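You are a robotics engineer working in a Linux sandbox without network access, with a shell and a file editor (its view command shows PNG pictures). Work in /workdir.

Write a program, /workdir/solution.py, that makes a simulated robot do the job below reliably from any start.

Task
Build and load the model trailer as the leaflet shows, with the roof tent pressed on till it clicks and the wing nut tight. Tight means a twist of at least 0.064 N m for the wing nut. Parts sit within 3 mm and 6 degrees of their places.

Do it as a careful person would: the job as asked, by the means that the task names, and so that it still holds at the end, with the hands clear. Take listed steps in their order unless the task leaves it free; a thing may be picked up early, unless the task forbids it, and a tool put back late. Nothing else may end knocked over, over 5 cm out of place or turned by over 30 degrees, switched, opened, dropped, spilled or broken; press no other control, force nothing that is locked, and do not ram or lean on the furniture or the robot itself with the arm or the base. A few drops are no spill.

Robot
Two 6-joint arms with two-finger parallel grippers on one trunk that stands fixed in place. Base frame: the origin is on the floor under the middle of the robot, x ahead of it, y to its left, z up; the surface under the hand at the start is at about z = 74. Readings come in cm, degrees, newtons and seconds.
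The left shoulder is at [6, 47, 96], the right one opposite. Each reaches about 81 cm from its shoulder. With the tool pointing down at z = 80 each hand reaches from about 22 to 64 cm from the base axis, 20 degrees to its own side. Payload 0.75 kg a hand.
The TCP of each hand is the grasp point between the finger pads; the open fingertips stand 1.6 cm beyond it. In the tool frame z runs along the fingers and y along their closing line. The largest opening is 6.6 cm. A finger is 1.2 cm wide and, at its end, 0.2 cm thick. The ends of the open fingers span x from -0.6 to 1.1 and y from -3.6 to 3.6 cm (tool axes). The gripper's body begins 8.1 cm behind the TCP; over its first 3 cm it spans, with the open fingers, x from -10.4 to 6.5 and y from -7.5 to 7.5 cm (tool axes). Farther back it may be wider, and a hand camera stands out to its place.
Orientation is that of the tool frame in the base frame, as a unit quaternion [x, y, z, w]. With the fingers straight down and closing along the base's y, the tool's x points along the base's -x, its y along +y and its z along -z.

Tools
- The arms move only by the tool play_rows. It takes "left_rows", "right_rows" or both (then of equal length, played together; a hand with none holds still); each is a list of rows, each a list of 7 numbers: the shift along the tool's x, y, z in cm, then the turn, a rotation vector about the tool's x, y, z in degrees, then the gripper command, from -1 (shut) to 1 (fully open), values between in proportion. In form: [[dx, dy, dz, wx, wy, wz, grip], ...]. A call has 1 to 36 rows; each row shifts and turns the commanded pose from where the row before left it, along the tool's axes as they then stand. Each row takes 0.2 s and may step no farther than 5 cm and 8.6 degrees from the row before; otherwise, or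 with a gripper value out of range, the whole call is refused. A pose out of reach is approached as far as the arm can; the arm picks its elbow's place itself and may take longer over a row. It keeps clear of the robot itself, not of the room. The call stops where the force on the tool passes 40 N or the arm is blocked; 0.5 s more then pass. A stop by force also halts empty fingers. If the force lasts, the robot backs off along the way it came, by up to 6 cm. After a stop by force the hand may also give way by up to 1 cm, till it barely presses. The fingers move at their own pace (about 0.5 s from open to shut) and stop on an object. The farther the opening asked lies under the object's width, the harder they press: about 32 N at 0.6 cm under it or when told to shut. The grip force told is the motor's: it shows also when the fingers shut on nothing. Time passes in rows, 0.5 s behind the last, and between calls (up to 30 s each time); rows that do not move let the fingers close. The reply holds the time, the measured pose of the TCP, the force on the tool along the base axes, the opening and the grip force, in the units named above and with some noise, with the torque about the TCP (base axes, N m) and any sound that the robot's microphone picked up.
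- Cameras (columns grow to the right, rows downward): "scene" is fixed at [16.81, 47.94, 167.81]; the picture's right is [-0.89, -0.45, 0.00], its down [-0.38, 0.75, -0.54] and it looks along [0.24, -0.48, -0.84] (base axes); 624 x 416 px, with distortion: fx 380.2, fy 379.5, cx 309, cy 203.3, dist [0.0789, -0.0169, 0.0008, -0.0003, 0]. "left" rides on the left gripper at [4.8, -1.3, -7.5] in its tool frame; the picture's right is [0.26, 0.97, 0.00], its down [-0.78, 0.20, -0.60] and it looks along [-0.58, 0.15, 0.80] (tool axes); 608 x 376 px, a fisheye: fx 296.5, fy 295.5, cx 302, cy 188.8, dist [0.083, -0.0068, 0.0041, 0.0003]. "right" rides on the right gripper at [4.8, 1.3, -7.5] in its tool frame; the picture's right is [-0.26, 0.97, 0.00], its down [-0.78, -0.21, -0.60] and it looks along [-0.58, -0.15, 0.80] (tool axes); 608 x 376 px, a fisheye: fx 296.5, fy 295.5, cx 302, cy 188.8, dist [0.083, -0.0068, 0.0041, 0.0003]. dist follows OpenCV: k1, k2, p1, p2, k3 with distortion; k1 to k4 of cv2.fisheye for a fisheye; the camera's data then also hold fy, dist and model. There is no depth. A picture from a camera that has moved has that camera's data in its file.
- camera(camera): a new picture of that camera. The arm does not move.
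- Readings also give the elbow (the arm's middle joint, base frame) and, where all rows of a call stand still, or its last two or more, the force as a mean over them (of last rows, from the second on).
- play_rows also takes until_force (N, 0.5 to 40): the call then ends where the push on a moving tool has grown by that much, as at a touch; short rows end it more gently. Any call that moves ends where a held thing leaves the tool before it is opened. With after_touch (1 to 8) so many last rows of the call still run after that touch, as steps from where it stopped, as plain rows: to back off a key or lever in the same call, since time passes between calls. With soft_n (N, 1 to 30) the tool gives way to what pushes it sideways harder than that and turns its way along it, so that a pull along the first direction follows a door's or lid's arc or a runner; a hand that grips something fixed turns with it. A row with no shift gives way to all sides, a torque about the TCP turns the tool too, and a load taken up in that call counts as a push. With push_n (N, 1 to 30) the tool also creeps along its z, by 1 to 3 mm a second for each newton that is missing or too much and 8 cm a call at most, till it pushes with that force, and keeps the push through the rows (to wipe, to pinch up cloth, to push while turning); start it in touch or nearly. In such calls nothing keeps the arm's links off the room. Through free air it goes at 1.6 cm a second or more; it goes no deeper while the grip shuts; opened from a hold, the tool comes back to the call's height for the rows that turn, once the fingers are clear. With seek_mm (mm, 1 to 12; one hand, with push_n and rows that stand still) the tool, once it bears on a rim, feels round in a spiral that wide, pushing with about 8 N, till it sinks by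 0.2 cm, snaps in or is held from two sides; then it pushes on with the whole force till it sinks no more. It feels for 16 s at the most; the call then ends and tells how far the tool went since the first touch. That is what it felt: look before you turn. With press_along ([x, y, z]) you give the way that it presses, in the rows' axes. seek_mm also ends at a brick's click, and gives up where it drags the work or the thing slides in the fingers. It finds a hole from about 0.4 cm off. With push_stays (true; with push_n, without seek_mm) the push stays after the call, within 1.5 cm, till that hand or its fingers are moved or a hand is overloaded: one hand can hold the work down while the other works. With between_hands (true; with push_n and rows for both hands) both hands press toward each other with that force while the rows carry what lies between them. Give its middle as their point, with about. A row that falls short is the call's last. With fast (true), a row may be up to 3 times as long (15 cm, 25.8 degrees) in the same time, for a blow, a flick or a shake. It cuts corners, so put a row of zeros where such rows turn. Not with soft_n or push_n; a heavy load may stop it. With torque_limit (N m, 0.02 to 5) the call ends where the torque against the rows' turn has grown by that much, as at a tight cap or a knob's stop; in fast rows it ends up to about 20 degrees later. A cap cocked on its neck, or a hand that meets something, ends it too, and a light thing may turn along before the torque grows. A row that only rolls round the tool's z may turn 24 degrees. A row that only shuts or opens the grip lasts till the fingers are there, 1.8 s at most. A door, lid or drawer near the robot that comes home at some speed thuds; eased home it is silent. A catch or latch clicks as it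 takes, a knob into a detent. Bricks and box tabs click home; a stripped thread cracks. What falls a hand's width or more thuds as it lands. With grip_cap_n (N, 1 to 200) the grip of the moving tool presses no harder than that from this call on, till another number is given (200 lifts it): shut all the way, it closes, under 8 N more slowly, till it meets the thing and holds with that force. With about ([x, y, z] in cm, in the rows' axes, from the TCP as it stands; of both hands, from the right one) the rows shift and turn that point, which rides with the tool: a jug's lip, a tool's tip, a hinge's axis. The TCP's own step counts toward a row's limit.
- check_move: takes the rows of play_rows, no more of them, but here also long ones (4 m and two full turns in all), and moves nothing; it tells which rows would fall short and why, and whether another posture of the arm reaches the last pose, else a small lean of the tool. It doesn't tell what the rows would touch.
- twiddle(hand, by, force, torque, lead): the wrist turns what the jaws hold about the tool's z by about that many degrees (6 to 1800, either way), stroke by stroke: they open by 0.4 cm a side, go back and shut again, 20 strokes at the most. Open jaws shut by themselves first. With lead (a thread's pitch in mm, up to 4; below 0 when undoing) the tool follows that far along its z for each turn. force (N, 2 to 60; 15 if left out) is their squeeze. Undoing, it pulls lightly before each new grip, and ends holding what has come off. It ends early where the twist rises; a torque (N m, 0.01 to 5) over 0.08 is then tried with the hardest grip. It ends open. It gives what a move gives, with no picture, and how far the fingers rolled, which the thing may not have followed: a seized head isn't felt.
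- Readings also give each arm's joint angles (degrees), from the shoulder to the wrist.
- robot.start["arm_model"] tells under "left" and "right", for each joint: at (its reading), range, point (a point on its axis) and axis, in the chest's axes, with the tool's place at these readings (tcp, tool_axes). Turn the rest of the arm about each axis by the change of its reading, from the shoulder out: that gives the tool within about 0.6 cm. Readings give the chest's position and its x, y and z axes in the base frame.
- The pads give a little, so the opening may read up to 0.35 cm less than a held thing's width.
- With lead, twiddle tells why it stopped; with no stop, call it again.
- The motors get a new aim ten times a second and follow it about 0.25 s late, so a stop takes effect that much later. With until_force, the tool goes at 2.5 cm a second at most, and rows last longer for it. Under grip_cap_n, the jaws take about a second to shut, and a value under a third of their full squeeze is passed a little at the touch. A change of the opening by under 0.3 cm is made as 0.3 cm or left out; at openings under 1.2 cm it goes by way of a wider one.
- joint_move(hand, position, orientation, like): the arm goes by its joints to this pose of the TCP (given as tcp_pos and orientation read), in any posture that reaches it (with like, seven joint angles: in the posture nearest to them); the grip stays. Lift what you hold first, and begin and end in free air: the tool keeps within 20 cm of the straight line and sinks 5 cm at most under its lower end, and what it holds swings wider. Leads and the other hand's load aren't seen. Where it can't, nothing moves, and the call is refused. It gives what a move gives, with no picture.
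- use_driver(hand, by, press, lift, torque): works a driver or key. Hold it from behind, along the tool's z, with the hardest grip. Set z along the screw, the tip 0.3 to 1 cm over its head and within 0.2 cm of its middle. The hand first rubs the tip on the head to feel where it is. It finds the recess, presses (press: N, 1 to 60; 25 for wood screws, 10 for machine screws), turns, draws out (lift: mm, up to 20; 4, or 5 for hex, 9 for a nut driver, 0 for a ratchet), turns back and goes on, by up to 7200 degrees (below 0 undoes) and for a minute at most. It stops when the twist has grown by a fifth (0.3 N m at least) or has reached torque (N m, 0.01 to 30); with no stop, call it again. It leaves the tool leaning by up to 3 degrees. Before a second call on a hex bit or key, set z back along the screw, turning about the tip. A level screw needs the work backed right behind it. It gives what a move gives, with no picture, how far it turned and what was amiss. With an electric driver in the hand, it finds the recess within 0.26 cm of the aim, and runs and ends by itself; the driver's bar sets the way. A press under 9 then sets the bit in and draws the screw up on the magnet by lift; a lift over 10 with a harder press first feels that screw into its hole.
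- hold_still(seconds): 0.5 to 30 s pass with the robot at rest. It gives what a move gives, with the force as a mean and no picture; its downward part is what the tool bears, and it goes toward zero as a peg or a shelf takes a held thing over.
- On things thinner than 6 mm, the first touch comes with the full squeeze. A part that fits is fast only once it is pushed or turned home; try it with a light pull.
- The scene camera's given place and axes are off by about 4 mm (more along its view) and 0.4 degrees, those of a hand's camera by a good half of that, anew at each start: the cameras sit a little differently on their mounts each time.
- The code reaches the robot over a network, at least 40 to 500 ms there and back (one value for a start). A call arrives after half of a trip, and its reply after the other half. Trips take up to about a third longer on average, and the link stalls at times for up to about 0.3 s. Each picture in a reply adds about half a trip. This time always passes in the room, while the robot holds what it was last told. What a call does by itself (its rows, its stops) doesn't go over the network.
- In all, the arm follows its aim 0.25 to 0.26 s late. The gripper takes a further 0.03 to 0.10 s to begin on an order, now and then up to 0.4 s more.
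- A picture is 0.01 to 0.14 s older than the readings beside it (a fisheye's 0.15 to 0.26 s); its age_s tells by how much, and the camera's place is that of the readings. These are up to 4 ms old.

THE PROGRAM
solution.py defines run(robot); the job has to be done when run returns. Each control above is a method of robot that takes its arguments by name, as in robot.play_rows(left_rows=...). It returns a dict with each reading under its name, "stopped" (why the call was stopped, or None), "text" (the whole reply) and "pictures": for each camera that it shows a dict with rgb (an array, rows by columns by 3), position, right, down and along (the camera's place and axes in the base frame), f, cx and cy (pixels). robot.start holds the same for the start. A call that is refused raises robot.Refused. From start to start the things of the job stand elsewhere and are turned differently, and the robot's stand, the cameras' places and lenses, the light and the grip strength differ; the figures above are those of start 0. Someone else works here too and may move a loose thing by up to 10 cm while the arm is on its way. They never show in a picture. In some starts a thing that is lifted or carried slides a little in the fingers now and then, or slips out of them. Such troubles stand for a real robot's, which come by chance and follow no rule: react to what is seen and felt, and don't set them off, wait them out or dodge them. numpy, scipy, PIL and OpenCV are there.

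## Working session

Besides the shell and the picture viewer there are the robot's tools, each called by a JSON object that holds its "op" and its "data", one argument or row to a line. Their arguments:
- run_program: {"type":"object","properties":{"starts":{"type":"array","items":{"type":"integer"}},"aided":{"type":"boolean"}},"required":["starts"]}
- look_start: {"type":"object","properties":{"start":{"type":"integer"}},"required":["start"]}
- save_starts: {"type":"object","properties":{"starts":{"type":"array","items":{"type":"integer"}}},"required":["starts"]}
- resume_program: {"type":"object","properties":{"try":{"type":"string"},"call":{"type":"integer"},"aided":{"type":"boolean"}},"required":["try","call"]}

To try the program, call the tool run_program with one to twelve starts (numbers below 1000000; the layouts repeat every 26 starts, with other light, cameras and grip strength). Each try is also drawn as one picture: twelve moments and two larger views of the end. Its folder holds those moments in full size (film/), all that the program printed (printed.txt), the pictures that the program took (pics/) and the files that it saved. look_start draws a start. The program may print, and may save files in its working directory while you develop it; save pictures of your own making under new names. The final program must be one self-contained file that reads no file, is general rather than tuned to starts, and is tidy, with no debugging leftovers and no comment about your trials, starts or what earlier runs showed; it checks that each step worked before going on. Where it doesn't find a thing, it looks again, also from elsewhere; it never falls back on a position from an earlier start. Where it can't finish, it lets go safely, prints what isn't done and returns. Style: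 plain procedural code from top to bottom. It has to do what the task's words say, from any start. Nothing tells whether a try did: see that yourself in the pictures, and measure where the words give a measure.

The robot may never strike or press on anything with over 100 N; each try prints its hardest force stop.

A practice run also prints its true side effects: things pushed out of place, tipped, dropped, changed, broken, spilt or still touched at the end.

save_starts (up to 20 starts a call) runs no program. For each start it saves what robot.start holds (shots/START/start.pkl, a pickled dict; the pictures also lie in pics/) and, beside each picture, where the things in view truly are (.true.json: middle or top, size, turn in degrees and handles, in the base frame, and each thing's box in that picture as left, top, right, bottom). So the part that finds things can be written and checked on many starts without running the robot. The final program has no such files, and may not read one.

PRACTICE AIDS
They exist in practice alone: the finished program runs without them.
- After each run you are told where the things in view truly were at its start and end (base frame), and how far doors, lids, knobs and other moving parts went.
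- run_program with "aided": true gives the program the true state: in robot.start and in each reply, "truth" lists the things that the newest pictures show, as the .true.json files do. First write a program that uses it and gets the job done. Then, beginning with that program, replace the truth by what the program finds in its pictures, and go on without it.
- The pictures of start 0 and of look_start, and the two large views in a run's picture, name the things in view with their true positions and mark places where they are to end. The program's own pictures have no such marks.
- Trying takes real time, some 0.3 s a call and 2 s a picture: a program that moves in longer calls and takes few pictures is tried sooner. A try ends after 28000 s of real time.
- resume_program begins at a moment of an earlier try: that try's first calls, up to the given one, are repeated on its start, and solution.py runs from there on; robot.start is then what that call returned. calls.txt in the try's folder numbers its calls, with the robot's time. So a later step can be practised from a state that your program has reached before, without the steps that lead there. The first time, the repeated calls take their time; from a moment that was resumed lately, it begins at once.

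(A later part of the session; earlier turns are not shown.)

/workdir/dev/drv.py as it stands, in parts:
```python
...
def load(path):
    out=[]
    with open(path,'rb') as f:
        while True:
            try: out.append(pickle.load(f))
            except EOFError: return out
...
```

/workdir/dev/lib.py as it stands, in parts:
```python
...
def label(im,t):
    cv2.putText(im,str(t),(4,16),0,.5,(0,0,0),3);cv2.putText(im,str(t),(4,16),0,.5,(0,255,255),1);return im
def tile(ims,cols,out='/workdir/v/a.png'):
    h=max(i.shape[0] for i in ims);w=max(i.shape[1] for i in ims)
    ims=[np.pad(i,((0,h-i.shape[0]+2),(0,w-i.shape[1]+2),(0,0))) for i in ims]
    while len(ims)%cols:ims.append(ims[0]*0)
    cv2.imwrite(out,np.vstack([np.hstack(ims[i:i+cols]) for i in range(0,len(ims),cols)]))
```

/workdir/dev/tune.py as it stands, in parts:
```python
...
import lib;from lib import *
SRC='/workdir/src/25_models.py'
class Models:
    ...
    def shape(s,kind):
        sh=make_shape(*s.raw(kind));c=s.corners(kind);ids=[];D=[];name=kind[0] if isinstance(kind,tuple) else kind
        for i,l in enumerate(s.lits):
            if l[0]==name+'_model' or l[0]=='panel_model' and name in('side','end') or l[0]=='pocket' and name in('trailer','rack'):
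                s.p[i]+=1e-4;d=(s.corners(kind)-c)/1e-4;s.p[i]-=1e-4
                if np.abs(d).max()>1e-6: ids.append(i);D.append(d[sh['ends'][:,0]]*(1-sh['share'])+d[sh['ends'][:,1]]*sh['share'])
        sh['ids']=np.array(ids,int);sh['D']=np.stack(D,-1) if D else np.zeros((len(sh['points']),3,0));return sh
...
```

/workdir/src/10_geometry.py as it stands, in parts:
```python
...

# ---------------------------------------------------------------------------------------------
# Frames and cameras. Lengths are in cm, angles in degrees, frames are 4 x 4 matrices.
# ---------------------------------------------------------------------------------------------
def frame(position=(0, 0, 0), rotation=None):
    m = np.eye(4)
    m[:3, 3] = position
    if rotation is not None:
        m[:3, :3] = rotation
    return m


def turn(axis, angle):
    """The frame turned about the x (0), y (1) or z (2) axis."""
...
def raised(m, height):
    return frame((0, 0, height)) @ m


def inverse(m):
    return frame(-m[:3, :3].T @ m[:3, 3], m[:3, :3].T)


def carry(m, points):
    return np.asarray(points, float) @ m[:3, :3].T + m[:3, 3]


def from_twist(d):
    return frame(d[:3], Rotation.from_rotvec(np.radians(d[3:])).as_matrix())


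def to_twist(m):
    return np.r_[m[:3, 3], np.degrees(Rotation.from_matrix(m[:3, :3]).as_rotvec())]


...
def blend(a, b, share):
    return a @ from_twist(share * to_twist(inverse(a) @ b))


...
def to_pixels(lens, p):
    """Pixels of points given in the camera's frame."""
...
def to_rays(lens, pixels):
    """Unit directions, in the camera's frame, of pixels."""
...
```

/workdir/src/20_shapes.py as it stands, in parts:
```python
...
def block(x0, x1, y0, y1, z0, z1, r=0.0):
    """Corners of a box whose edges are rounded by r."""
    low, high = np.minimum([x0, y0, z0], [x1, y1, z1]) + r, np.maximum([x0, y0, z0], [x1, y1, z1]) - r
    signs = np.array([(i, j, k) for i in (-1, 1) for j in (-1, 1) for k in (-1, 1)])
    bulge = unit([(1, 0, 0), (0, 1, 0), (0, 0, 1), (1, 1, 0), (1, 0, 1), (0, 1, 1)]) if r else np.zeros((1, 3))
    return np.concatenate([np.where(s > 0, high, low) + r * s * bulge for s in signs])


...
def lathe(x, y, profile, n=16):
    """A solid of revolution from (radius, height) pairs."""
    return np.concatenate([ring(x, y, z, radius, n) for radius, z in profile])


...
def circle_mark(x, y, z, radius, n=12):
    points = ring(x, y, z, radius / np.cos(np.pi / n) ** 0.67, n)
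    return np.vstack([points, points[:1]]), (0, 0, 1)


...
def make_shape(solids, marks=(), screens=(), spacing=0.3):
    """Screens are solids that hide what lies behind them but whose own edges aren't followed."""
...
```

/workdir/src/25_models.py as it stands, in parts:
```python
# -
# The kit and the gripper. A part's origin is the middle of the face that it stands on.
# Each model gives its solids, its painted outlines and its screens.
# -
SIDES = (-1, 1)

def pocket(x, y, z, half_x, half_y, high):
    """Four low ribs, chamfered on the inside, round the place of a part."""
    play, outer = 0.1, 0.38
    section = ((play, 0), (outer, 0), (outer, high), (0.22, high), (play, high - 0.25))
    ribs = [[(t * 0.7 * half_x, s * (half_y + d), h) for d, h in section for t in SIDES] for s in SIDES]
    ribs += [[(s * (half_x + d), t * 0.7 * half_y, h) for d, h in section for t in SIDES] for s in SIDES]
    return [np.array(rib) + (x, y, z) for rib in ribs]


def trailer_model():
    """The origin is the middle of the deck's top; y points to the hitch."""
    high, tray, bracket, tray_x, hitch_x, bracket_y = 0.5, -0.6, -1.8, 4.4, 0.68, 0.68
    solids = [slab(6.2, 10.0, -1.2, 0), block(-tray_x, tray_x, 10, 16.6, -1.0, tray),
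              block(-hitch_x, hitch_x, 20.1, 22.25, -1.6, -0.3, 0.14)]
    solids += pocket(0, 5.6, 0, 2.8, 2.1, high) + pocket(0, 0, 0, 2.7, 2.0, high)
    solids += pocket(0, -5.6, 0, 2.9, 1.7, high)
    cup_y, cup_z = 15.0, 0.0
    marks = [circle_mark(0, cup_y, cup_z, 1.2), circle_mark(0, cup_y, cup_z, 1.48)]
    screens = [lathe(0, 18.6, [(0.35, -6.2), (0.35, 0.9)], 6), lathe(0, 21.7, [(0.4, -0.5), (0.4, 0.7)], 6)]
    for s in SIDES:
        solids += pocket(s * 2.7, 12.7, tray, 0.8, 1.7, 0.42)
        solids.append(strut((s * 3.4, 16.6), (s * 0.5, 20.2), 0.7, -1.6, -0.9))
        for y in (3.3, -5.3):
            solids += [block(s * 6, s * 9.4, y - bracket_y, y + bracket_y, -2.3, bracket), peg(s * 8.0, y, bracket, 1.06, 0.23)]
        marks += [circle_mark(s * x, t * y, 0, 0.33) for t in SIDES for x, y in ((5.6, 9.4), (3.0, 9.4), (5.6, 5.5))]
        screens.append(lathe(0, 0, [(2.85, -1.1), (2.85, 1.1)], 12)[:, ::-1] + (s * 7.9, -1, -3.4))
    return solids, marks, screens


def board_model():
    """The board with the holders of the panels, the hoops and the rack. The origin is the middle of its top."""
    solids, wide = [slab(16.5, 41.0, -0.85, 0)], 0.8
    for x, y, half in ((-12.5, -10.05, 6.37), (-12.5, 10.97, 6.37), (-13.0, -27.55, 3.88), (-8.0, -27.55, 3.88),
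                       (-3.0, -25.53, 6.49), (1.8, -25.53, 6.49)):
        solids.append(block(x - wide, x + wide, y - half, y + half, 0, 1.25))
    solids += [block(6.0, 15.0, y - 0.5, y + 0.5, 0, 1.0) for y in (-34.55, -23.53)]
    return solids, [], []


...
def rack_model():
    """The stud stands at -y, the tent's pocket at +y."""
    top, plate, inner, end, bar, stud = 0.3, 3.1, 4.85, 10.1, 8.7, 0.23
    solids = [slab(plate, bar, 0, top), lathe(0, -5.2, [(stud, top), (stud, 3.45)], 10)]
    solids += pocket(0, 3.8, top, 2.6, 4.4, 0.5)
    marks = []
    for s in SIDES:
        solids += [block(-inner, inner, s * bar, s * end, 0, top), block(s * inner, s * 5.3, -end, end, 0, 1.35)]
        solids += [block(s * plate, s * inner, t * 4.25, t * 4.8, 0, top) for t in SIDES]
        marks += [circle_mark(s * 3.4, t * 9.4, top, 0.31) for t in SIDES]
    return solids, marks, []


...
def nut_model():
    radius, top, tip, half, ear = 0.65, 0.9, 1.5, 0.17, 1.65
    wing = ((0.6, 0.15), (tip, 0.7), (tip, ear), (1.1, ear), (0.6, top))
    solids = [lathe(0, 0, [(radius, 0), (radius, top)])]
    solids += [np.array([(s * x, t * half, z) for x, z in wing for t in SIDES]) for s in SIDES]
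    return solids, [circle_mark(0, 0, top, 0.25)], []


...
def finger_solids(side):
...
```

View /workdir/v/a.png

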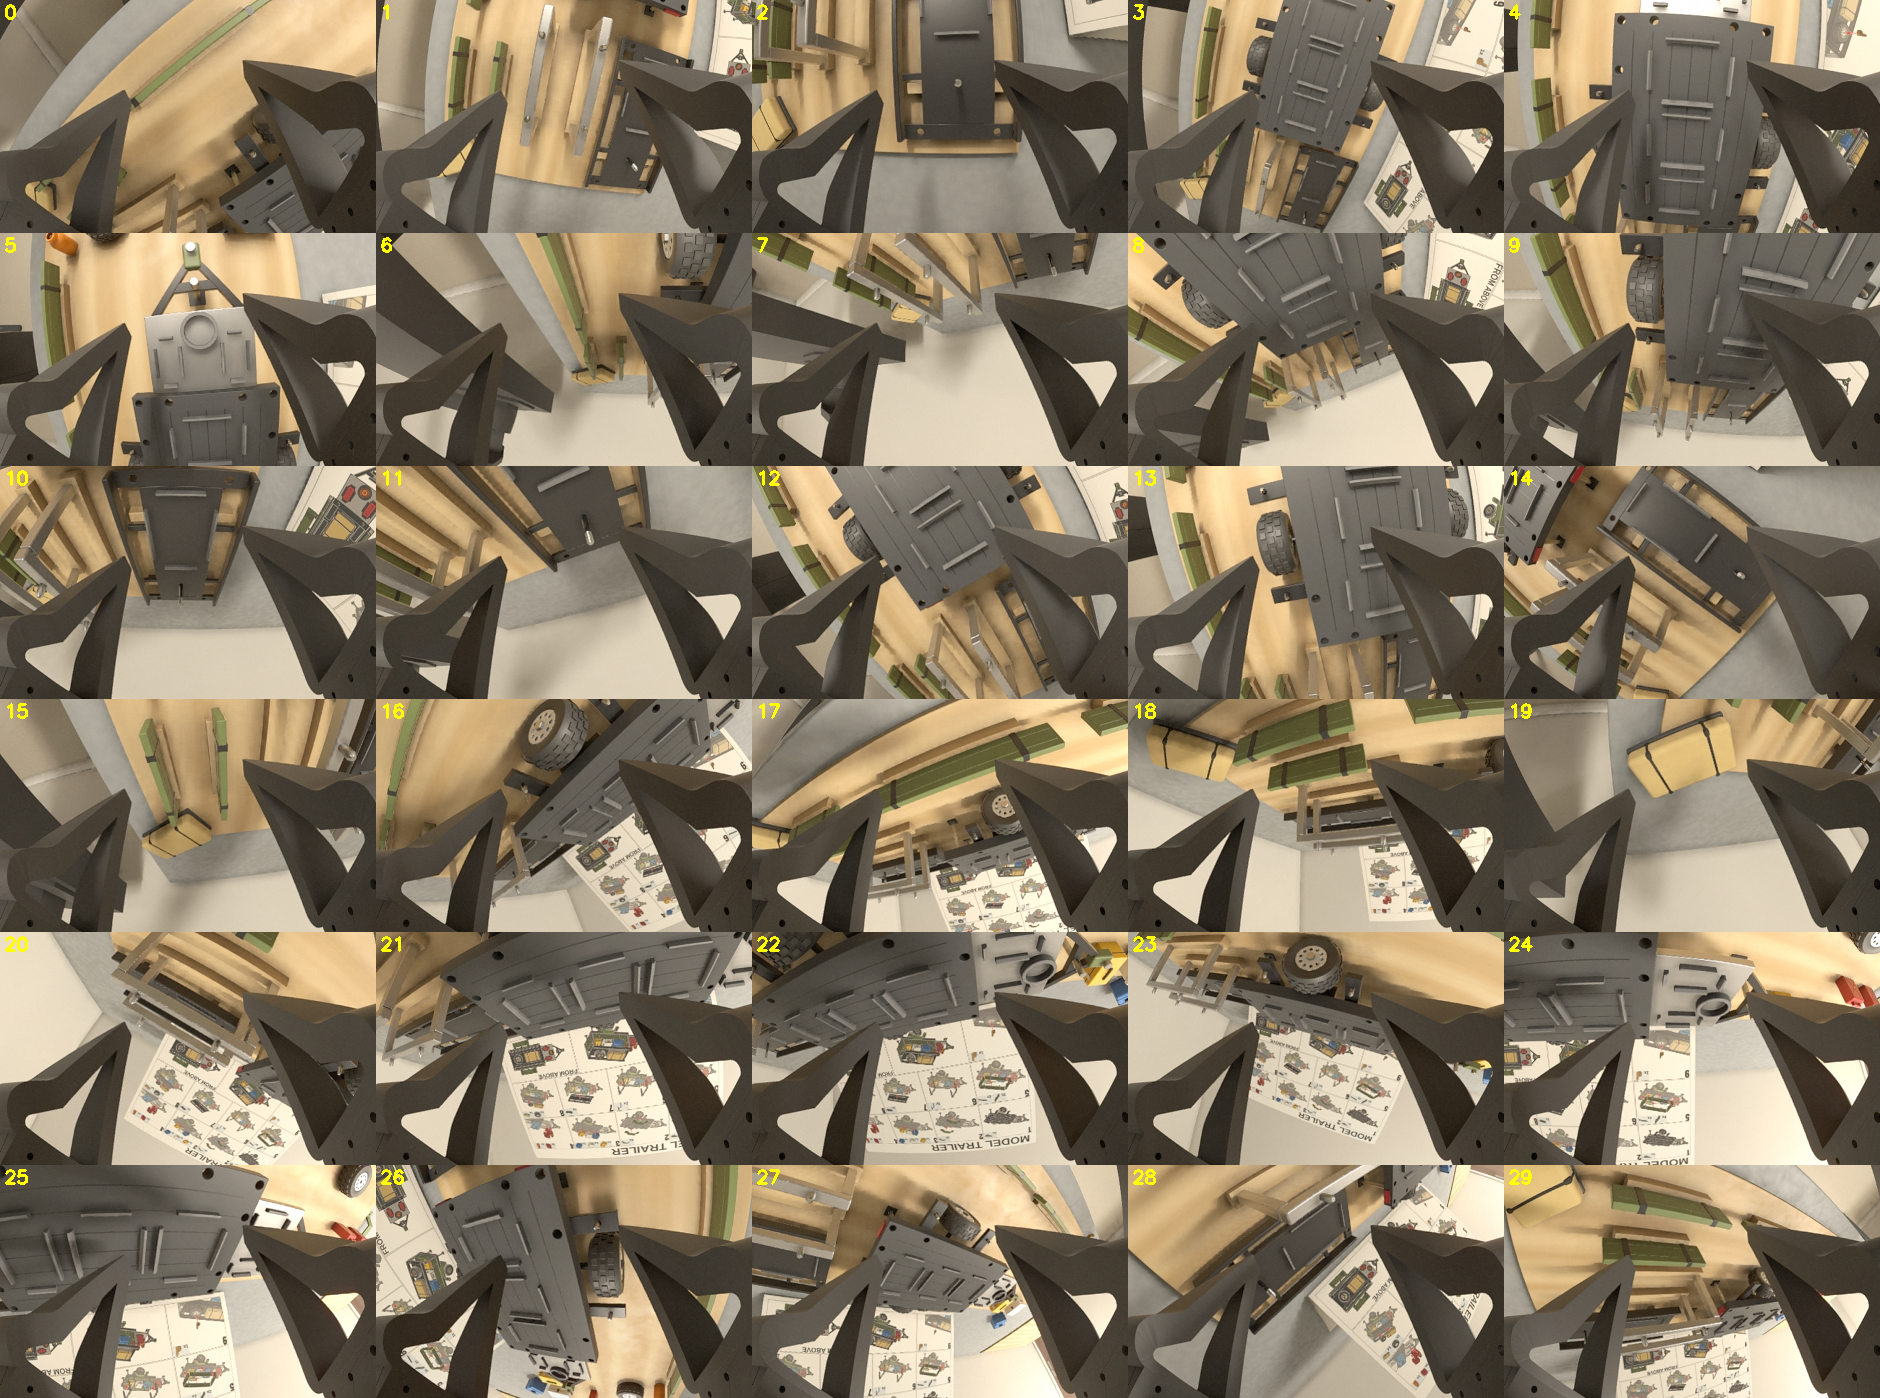

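```bash
cd /workdir/dev; cat > t1.py <<'E'
from lib import *
import pickle
from drv import load
cams,insts=pickle.load(open('ba5c.pkl','rb'))
P=[r['pictures'][k['camera']] for n,k,r in load('../runs/005_start0/log.pkl') if n=='camera']
print(type(cams[0]),type(insts['board']))
B=insts['board'];B=B[1] if isinstance(B,tuple) else B
print(B)
def tri(obs):
    A=np.zeros((3,3));b=np.zeros(3)
    for i,u in obs:
        d=cams[i][:3,:3]@to_rays(P[i],u);M=np.eye(3)-np.outer(d,d);A+=M;b+=M@cams[i][:3,3]
    p=np.linalg.solve(A,b);return carry(inverse(B),p),[round(float(np.linalg.norm(to_pixels(P[i],carry(inverse(cams[i]),p))-u)),1) for i,u in obs]
f=lambda *a:[(i,(np.array([x-(i%5)*376,y-(i//5)*233]))/.62) for i,x,y in a]
print('top +y',tri(f((21,722,1138),(22,1035,1142),(23,1392,1130),(24,1695,1164),(27,1010,1360))))
print('top -y',tri(f((21,516,1152),(22,862,1158),(23,1250,1103),(27,850,1362),(20,124,1117))))
print('bot -y',tri(f((16,562,852),(17,930,877),(18,1368,850),(20,170,1030),(10,322,508),(28,1289,1287),(12,1078,560))))
print('bot +y',tri(f((24,1696,1028),(27,1013,1300),(23,1420,1068))))
E
python3 t1.py
```

```text
<class 'dict'> <class 'dict'>
{'pose': array([[ 1.  ,  0.  , -0.  , 45.86],
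       [-0.  ,  1.  , -0.  , -6.85],
       [ 0.  ,  0.  ,  1.  , 74.83],
       [ 0.  ,  0.  ,  0.  ,  1.  ]]), 'prior': array([[ 1. ,  0. ,  0. , 46. ],
       [ 0. ,  1. ,  0. , -6.8],
       [ 0. ,  0. ,  1. , 74.9],
       [ 0. ,  0. ,  0. ,  1. ]]), 'sig': [0.1, 0.1, 0.03, 0.01, 0.01, 0.05]}Traceback (most recent call last):
  File "/workdir/dev/t1.py", line 15, in <module>
    print('top +y',tri(f((21,722,1138),(22,1035,1142),(23,1392,1130),(24,1695,1164),(27,1010,1360))))
                   ~~~^^^^^^^^^^^^^^^^^^^^^^^^^^^^^^^^^^^^^^^^^^^^^^^^^^^^^^^^^^^^^^^^^^^^^^^^^^^^^^
  File "/workdir/dev/t1.py", line 12, in tri
    d=cams[i][:3,:3]@to_rays(P[i],u);M=np.eye(3)-np.outer(d,d);A+=M;b+=M@cams[i][:3,3]
      ~~~~~~~^^^^^^^
KeyError: (slice(None, 3, None), slice(None, 3, None))
```

```bash
cd /workdir/dev; sed -i "s/^B=insts.*/B=insts['board']['pose'];print(cams[0].keys());cams={i:c['pose'] for i,c in cams.items()};print({k:to_twist(inverse(B)@v['pose']) for k,v in insts.items()})/" t1.py; python3 t1.py
```

```text
<class 'dict'> <class 'dict'>
dict_keys(['pose', 'prior', 'sig'])
{'trailer': array([ 4.5 , -5.53,  6.24,  0.03, -0.11, -0.03]), 'board': array([0., 0., 0., 0., 0., 0.]), 'tank': array([20.66, 34.06, -0.87, -0.08, -0.03, 43.88]), 'cooler': array([11.04, 29.52,  0.05,  0.  , -0.34,  0.23]), 'chest': array([11.04, 22.2 ,  0.06, -0.36, -0.1 , -0.02]), 'can1': array([ 3.02, 30.7 ,  0.05, -0.37, -0.07, 90.04]), 'can2': array([ 3.01, 37.54,  0.06, -0.07, -0.09, 89.87]), 'bottle': array([-11.2 ,  22.45,   0.03,  -0.11,  -0.01,   0.09]), 'mudguard1': array([ 2.54, 43.66, -0.89,  0.08, -0.09,  1.01]), 'side1': array([-12.51, -10.05,   1.33,  -0.13,  -0.11,  89.98]), 'side2': array([-12.51,  10.94,   1.34,   0.14,   0.03,  90.02]), 'end1': array([-13.03, -27.55,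   1.36,  -0.24,  -0.2 ,  89.95]), 'end2': array([ -8.01, -27.55,   1.33,   0.1 ,   0.16,  89.94]), 'hoop1': array([ -3.  , -25.55,   1.34,   0.12,   0.08,  90.01]), 'hoop2': array([  1.82, -25.54,   1.34,  -0.02,  -0.11,  89.97]), 'rack': array([ 10.54, -29.05,   1.1 ,   0.04,  -0.09,   0.  ]), 'wheel': array([-5.5 , 24.48,  0.12, -0.21, -0.04,  0.04]), 'tent': array([-14.33, -38.75,   0.04,   0.46,  -0.03,  30.74])}
[[ 1.    0.   -0.   45.86]
 [-0.    1.   -0.   -6.85]
 [ 0.    0.    1.   74.83]
 [ 0.    0.    0.    1.  ]]
top +y (array([ 7.61,  5.97, 17.97]), [91.0, 21.9, 26.1, 27.2, 8.6])
top -y (array([ 12.71, -18.16,  19.18]), [8.0, 59.4, 29.9, 84.2, 91.7])
bot -y (array([ 19.1 , -26.08,   1.71]), [10.1, 8.0, 34.7, 20.7, 107.1, 62.3, 58.4])
bot +y (array([1.76, 6.96, 9.19]), [8.7, 3.5, 8.7])
```

```bash
cd /workdir/dev; cat > t2.py <<'E'
from lib import *
import pickle
d=pickle.load(open('../shots/0/start.pkl','rb'));p=d['pictures']['scene']
C=frame(p['position'],np.array([p['right'],p['down'],p['along']]).T)
def hit(u,ax,v):
    r=C[:3,:3]@to_rays(p,u);return C[:3,3]+r*(v-C[ax,3])/r[ax]
for u in ((219,203),(283,108),(166,180)): print(hit(u,2,74)-(46,-6.8,74.9))
a=hit((219,203),2,74);b=hit((166,180),2,74)
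for u in ((148,124),(238,28)): print(hit(u,0,(a[0]+b[0])/2)-(46,-6.8,74.9))
im=cv2.resize(p['rgb'][:230,120:330,::-1],None,fx=4,fy=4,interpolation=cv2.INTER_CUBIC);cv2.imwrite('../v/a.png',im)
E
python3 t2.py
```

```text
[21.38 12.86 -0.9 ]
[ 23.66 -29.94  -0.9 ]
[40.15 13.08 -0.9 ]
[30.76 15.96 29.65]
[ 30.76 -21.87  31.05]
```

View /workdir/v/a.png

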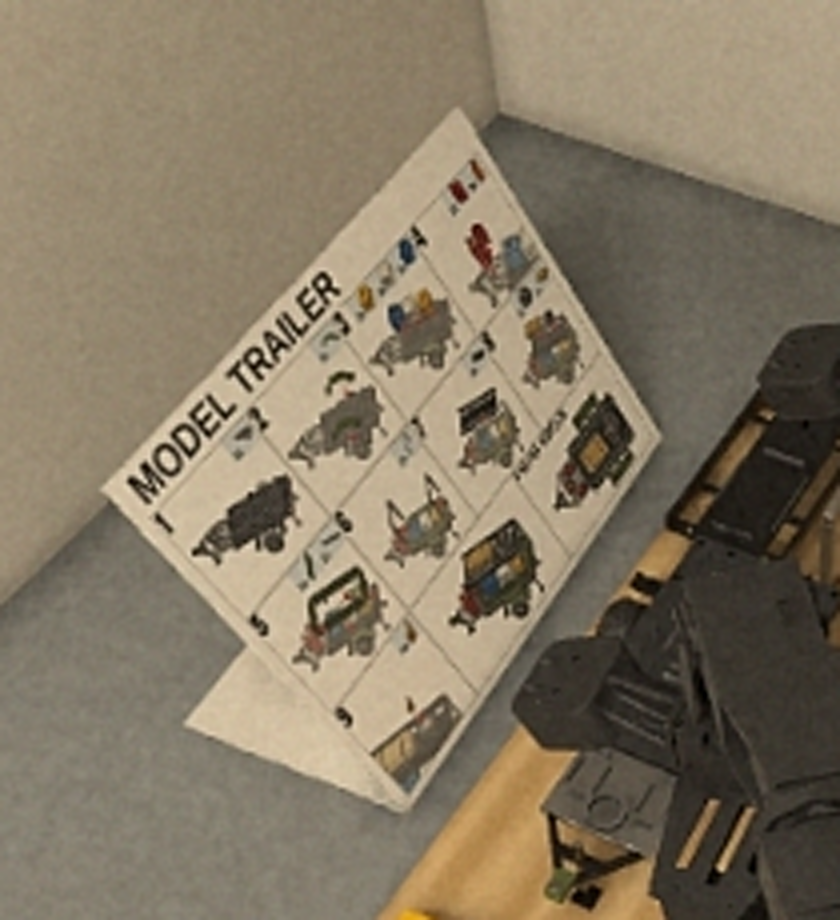

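```bash
cd /workdir; python3 - <<'E'
s=open('src/25_models.py').read()
rep=[("play, outer = 0.1, 0.38","play, outer = 0.11, 0.4"),
("(0.22, high), (play, high - 0.25))","(0.23, high), (play, high - 0.2))"),
("block(-tray_x, tray_x, 10, 16.6, -1.0, tray)","block(-tray_x, tray_x, 10, 16.6, -1.2, tray)"),
("cup_y, cup_z = 15.0, 0.0","cup_y, cup_z = 15.0, 0.05"),
("cup_z, 1.2), circle_mark(0, cup_y, cup_z, 1.48)","cup_z, 1.17), circle_mark(0, cup_y, cup_z, 1.45)"),
("0.8, 1.7, 0.42)","0.8, 1.7, 0.48)"),
("(s * 0.5, 20.2), 0.7, -1.6, -0.9)","(s * 0.65, 20.2), 0.7, -1.4, -1.0)"),
("bracket, 1.06, 0.23)","bracket, 1.06, 0.22)"),
("lathe(0, -5.2, [(stud","lathe(0, -5.22, [(stud"),
("pocket(0, 3.8, top, 2.6, 4.4, 0.5)","pocket(0, 3.7, top, 2.58, 4.42, 0.5)"),
("0.65, 0.9, 1.5, 0.17, 1.65","0.63, 1.0, 1.51, 0.17, 1.66"),
("(tip, ear), (1.1, ear)","(tip, ear), (1.02, ear)"),
("""for y in (-34.55, -23.53)]
    return solids, [], []""","""for y in (-34.55, -23.53)]
    leaflet = [block(21 + 0.3 * z, 42, -31, 15, z, z + 4) for z in range(-1, 30, 4)]
    return solids, [], leaflet"""),
('"""The board with the holders of the panels, the hoops and the rack. The origin is the middle of its top."""','"""The board with its holders, and the leaflet behind it. The origin is the middle of the board\'s top."""'),
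("# -\n# The kit","# ---------------------------------------------------------------------------------------------\n# The kit"),
("screens.\n# -\n","screens.\n# ---------------------------------------------------------------------------------------------\n"),
]
for a,b in rep:
    assert a in s,a
    s=s.replace(a,b)
open('src/25_models.py','w').write(s.rstrip()+'\n\n\n')
E
cat > src/40_arms.py <<'E'
# ---------------------------------------------------------------------------------------------
# The arms. Joint angles are true ones unless they are called "read": true = read + offsets.
# ---------------------------------------------------------------------------------------------
HANDS = ("left", "right")
SHOULDERS = {"left": np.array([6, 47, 96]), "right": np.array([6, -47, 96])}
UPPER_ARM, FOREARM, HAND_LENGTH, ELBOW_BEND = 30.585, 30.0, 19.97, 11.23
JOINT_LIMITS = np.array([(-110, -60, ELBOW_BEND + 14, -110, 12, -168), (110, 67, 160, 110, 120, 168)])
WIDE_OPEN = 6.6


def arm_pose(hand, q):
    """The tool's frame at these joint angles."""
    elbow = frame(SHOULDERS[hand]) @ turn(2, q[0]) @ turn(1, q[1] + ELBOW_BEND) @ frame((0, 0, UPPER_ARM))
    wrist = elbow @ turn(1, q[2] - ELBOW_BEND) @ frame((0, 0, FOREARM))
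    return wrist @ turn(2, q[3]) @ turn(1, q[4]) @ turn(2, q[5]) @ frame((0, 0, HAND_LENGTH))


def arm_joints(hand, poses):
    """Joint angles for one tool frame or many. Out of reach, the elbow comes out straight."""
    wrist = poses[..., :3, 3] - HAND_LENGTH * poses[..., :3, 2] - SHOULDERS[hand]
    waist = np.arctan2(wrist[..., 1], wrist[..., 0])
    bend = np.arccos(np.clip(((wrist**2).sum(-1) - UPPER_ARM**2 - FOREARM**2) / (2 * UPPER_ARM * FOREARM), -1, 1))
    upper = np.arctan2(np.hypot(wrist[..., 0], wrist[..., 1]), wrist[..., 2])
    upper -= np.arctan2(FOREARM * np.sin(bend), UPPER_ARM + FOREARM * np.cos(bend))
    c, s, down, out = np.cos(waist), np.sin(waist), np.cos(upper + bend), np.sin(upper + bend)
    forearm = np.stack([c * down, s * down, -out, -s, c, 0 * c, c * out, s * out, down], -1)
    m = forearm.reshape(*np.shape(c), 3, 3) @ poses[..., :3, :3]
    joints = [waist, upper, bend, np.arctan2(m[..., 1, 2], m[..., 0, 2]),
              np.arccos(np.clip(m[..., 2, 2], -1, 1)), np.arctan2(m[..., 2, 1], -m[..., 2, 0])]
    return np.degrees(np.stack(joints, -1)) + (0, -ELBOW_BEND, ELBOW_BEND, 0, 0, 0)


def strain(hand, poses):
    """How hard tool frames are for an arm: 0 well inside its ranges, infinite beyond them."""
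    joints = arm_joints(hand, poses)
    room = np.minimum(joints - JOINT_LIMITS[0], JOINT_LIMITS[1] - joints) / (10, 10, 30, 40, 20, 20)
    return np.where(room.min(-1) > 0.1, (np.clip(1 - room, 0, 1) ** 2).sum(-1), np.inf)


def read_joints(reply, hand):
    """The joint readings, sharpened by the finer reading of the TCP."""
    mirror = -1 if hand == "left" else 1
    joints = np.delete(reply[hand + "_joint angles"], 2) * (mirror, 1, 1, mirror, 1, mirror)
    here = arm_pose(hand, joints)[:3, 3]
    rates = np.array([arm_pose(hand, joints + step)[:3, 3] - here for step in 0.01 * np.eye(6)]) / 0.01
    return joints + rates @ np.linalg.solve(rates.T @ rates + 0.02 * np.eye(3), reply[hand + "_tcp_pos"] - here)


def new_arm(reply, hand):
    """lag is how far each joint stays behind its target when it runs down (row 0) or up (row 1)."""
    read = read_joints(reply, hand)
    return {"read": read, "aim": arm_pose(hand, read), "offsets": np.zeros(6), "rising": np.ones(6, bool),
            "lag": np.array([(0.25, 0.9, 0.45, 0.1, 0.2, 0.2), (-0.25, -0.35, -0.65, -0.1, -0.3, -0.2)]),
            "opening": WIDE_OPEN, "width": reply[hand + "_gripper_width"], "load": None}


def tool_pose(job, hand):
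    arm = job["arms"][hand]
    return arm_pose(hand, arm["read"] + arm["offsets"])


def note_reply(job, reply):
    job["reply"] = reply
    for hand, arm in job["arms"].items():
        arm["read"], arm["width"] = read_joints(reply, hand), reply[hand + "_gripper_width"]
        if reply["stopped"]:
            arm["aim"] = arm_pose(hand, arm["read"])
    return not reply["stopped"]


def play(job, hand, aims, **options):
    """Plays rows through these commanded frames. False if a call was stopped."""
    arm, rows, last = job["arms"][hand], [], job["arms"][hand]["aim"]
    grip = float(np.clip(2 * arm["opening"] / WIDE_OPEN - 1, -1, 1))
    for aim in aims:
        distance, angle = gap(last, aim)
        for left in range(int(max(distance / 4.9, angle / 8.5)) + 1, 0, -1):
            step = to_twist(inverse(last) @ aim) / left
            last = last @ from_twist(step)
            rows.append(([*map(float, step), grip], last))
    for first in range(0, len(rows), 36):
        batch = rows[first:first + 36]
        arm["aim"] = batch[-1][1]
        reply = job["robot"].play_rows(**{hand + "_rows": [row for row, _ in batch]}, **options)
        if not note_reply(job, reply):
            return False
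        if "out of reach" in reply["text"]:
            arm["aim"] = arm_pose(hand, arm["read"])
            return False
    return True


def follow(job, hand, path, free=True, **options):
    """Moves through a list of joint angles. Each target leads its joint by as much as friction holds
    that joint back; a move through free air also measures this lag anew."""
    arm = job["arms"][hand]
    rising, last, farthest, targets = arm["rising"], arm["read"], arm["read"], []
    for joints in path:
        joints = joints - arm["offsets"]
        farthest = np.where(rising, np.maximum(farthest, joints), np.minimum(farthest, joints))
        turned = np.abs(joints - farthest) > 0.02
        rising, farthest = rising ^ turned, np.where(turned, joints, farthest)
        lag = np.where(rising, arm["lag"][1], arm["lag"][0])
        if turned.any() and not targets:
            targets.append(last - lag)
        targets.append(joints - lag)
        last = joints
    arm["rising"] = rising
    done = play(job, hand, [arm_pose(hand, joints) for joints in targets + 2 * targets[-1:]], **options)
    if done and free:
        arm["lag"][rising.astype(int), np.arange(6)] = np.clip(arm["read"] - targets[-1], -2.5, 2.5)
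    return done


def line_path(hand, start, goal, step=2.0):
    """Joint angles along the straight way between two tool frames."""
    distance, angle = gap(start, goal)
    count = int(max(distance / step, angle / (2 * step))) + 1
    return list(arm_joints(hand, np.array([blend(start, goal, (k + 1) / count) for k in range(count)])))


def swing_path(hand, start, goal):
    """Joint angles that change evenly between two sets of them, gently at both ends."""
    marks = [arm_pose(hand, start + (goal - start) * share) for share in np.linspace(0, 1, 7)]
    distance, angle = 6 * np.max([gap(a, b) for a, b in zip(marks, marks[1:])], axis=0)
    count = int(max(distance / 4.2, angle / 8)) + 1
    shares = np.r_[0.35, 1:count, count - 0.35, count] / count if count > 1 else (0.5, 1)
    return [start + (goal - start) * share for share in shares]


def glide(job, hand, pose, step=2.0, **options):
    return follow(job, hand, line_path(hand, tool_pose(job, hand), pose, step), **options)


def settle(job, hand, pose, tolerance=0.04):
    """Brings the tool to rest at a pose in free air."""
    for _ in range(5):
        distance, angle = gap(tool_pose(job, hand), pose)
        if distance < tolerance and angle < 6 * tolerance:
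            break
        if not glide(job, hand, pose, 1.0):
            return False
    return True


def set_opening(job, hand, opening, **options):
    job["arms"][hand]["opening"] = opening
    return play(job, hand, [job["arms"][hand]["aim"]] * 2, **options)


E
cat > src/45_space.py <<'E'
# ---------------------------------------------------------------------------------------------
# Free space: a map of how high things stand, against which the hand and its load are checked.
# ---------------------------------------------------------------------------------------------
CELL, MAP_CORNER, MAP_SIZE = 0.1, np.array([10, -75]), (900, 1500)
MARGINS = (0.1, 0.3, 0.6, 1.2, 2.0)


def skin(solids, spacing):
    """Points spread over the surfaces of convex solids."""
    points = []
    for corners in solids:
        for a, b, c in corners[ConvexHull(corners).simplices]:
            n = int(max(np.linalg.norm([b - a, c - a, c - b], axis=1)) / spacing * 1.5) + 1
            i, j = np.nonzero(np.add.outer(np.arange(n + 1), np.arange(n + 1)) <= n)
            points.append(a + np.outer(i, b - a) / n + np.outer(j, c - a) / n)
    points = np.concatenate([*solids, *points])
    return points[np.unique(np.round(points / spacing), axis=0, return_index=True)[1]]


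def gripper_model():
    """The fingers as the camera sees them, and surface points of a finger and of the gripper's body."""
    finger = finger_solids(1)
    tip, root = skin([np.concatenate(finger)], 0.25), skin(finger, 0.6)
    body = [block(-2.2, 2.2, -7.5, 7.5, -10.2, -7.0), block(3.6, 6.5, -3.6, 3.6, -11, -6.8),
            block(-10.4, 6.5, -3.2, 3.2, -15, -9.6), block(-3.5, 3.5, -3.5, 3.5, -24, -9.6)]
    return {"fingers": {side: make_shape(finger_solids(side)) for side in SIDES},
            "finger": np.vstack([tip[tip[:, 2] > -2], root[root[:, 2] < -2]]), "body": skin(body, 1.2)}


def height_map(job, without=()):
    """For each of the margins, the height of the things when they are grown by that margin."""
    heights = np.full(MAP_SIZE, job["board"]["pose"][2, 3] - 0.85, np.float32)
    solids = [carry(thing["pose"], solid) for thing in job["things"] for solid in thing["shape"]["solids"]
              if thing["pose"] is not None and thing["name"] not in without]
    for solid in sorted(solids, key=lambda solid: solid[:, 2].max()):
        cells = np.round((solid[:, 1::-1] - MAP_CORNER[::-1]) / CELL).astype(np.int32)
        cv2.fillConvexPoly(heights, cv2.convexHull(cells), float(solid[:, 2].max()))
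    grown, kernels = [], [cv2.getStructuringElement(kind, (3, 3)) for kind in (cv2.MORPH_CROSS, cv2.MORPH_RECT)]
    for step in range(1, round(MARGINS[-1] / CELL) + 1):
        heights = cv2.dilate(heights, kernels[step % 2])
        if round(step * CELL, 2) in MARGINS:
            grown.append(heights + step * CELL)
    return grown


def headroom(heights, points):
    """How far the lowest of the points lies above a height map."""
    cells = np.clip(np.round((points[:, :2] - MAP_CORNER) / CELL).astype(int), 0, np.array(MAP_SIZE) - 1)
    return (points[:, 2] - heights[cells[:, 0], cells[:, 1]]).min()


def finger_points(job, *openings):
    finger = job["gripper"]["finger"]
    return np.vstack([(finger + (0, opening / 2, 0)) * (1, side, 1) for side in SIDES for opening in openings])


def clearance(job, space, pose, fingers):
    """0 if the hand at this pose would touch something, up to 3 with ample room."""
    fingers, body = carry(pose, fingers), carry(pose, job["gripper"]["body"])
    level = 0
    while level < 3 and headroom(space[level], fingers) > 0 and headroom(space[level + 2], body) > 0:
        level += 1
    return level


def within_reach(hand, pose):
    """The pose, drawn level toward the shoulder as far as the arm needs it."""
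    wrist = pose[:3, 3] - HAND_LENGTH * pose[:3, 2] - SHOULDERS[hand]
    allowed = np.sqrt(max(59.5**2 - wrist[2] ** 2, 1)) / np.hypot(wrist[0], wrist[1])
    return frame((*wrist[:2] * min(0, allowed - 1), 0)) @ pose


def travel_path(job, hand, goal):
    """Joint angles of the lowest way to a pose that keeps well above everything: up, across, down."""
    arm, start = job["arms"][hand], tool_pose(job, hand)
    load = arm["load"]
    heights = height_map(job, [load["name"]] if load else [])[-1]
    points = [finger_points(job, arm["width"], arm["opening"])[::5], job["gripper"]["body"][::2]]
    points = np.vstack(points + ([carry(arm["hold"], load["skin"])] if load else []))
    ends = []
    for pose in (start, goal):
        rise = max(0.0, -headroom(heights, carry(pose, points)) + 0.3)
        ends.append(within_reach(hand, raised(pose, rise)) if rise else pose)
    for level in min(end[2, 3] for end in ends) + np.arange(0, 30, 2.0):
        up, over = (within_reach(hand, raised(end, level - end[2, 3])) if level > end[2, 3] else end for end in ends)
        across = swing_path(hand, arm_joints(hand, up), arm_joints(hand, over))
        if all(headroom(heights, carry(arm_pose(hand, joints), points)) > -0.3 for joints in across):
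            break
    corners = [(start, ends[0]), (ends[0], up), None, (over, ends[1]), (ends[1], goal)]
    return [joints for pair in corners if pair is None or gap(*pair)[0] > 0.05
            for joints in (line_path(hand, *pair) if pair else across)]


def travel(job, hand, goal):
    """Takes a hand to a pose, after the other one has made way."""
    other = HANDS[hand == "left"]
    if not job["arms"][other]["parked"]:
        park(job, other)
    job["arms"][hand]["parked"] = False
    return follow(job, hand, travel_path(job, hand, goal))


def pointing(yaw, lean=0.0, toward=0.0):
    """The tool pointing down, then leaning toward a bearing. At yaw 0 its camera faces away from the robot."""
    return turn(2, toward) @ turn(1, -lean) @ turn(2, yaw - toward) @ turn(1, 180)


def park(job, hand):
    side = 1 if hand == "left" else -1
    job["arms"][hand]["parked"] = True
    return follow(job, hand, travel_path(job, hand, frame((32, 42 * side, 100)) @ pointing(0)))


E
python3 - <<'E'
s=open('/workdir/src/40_arms.py').read()
s=s.replace('"load": None}','"load": None, "parked": False}')
open('/workdir/src/40_arms.py','w').write(s)
E
```

```text
(no output)
```

```bash
cd /workdir/dev; cat > t3.py <<'E'
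from lib import *
import pickle
ims=[]
for s in range(0,26):
    d=pickle.load(open(f'../shots/{s}/start.pkl','rb'));p=d['pictures']['scene']
    ims.append(label(cv2.resize(p['rgb'][:,:,::-1].copy(),None,fx=.6,fy=.6,interpolation=cv2.INTER_AREA),s))
    if s<8: print(s,p['position'],p['along'],p['f'])
tile(ims[:25],5)
E
python3 t3.py
```

```text
0 [ 16.81  47.94 167.81] [ 0.24 -0.48 -0.84] 380.2
1 [-38.8  109.15 198.68] [ 0.43 -0.62 -0.66] 558.6
2 [  6.7   56.72 168.26] [ 0.32 -0.5  -0.81] 410.8
3 [  5.57  75.68 187.1 ] [ 0.25 -0.58 -0.77] 541.6
4 [-32.29  80.18 225.62] [ 0.39 -0.45 -0.8 ] 558.6
5 [-28.6   78.33 218.32] [ 0.45 -0.46 -0.76] 558.6
6 [ 37.62  77.67 143.73] [ 0.26 -0.71 -0.66] 379.4
7 [-14.04 101.53 211.25] [ 0.3  -0.6  -0.74] 558.6
```

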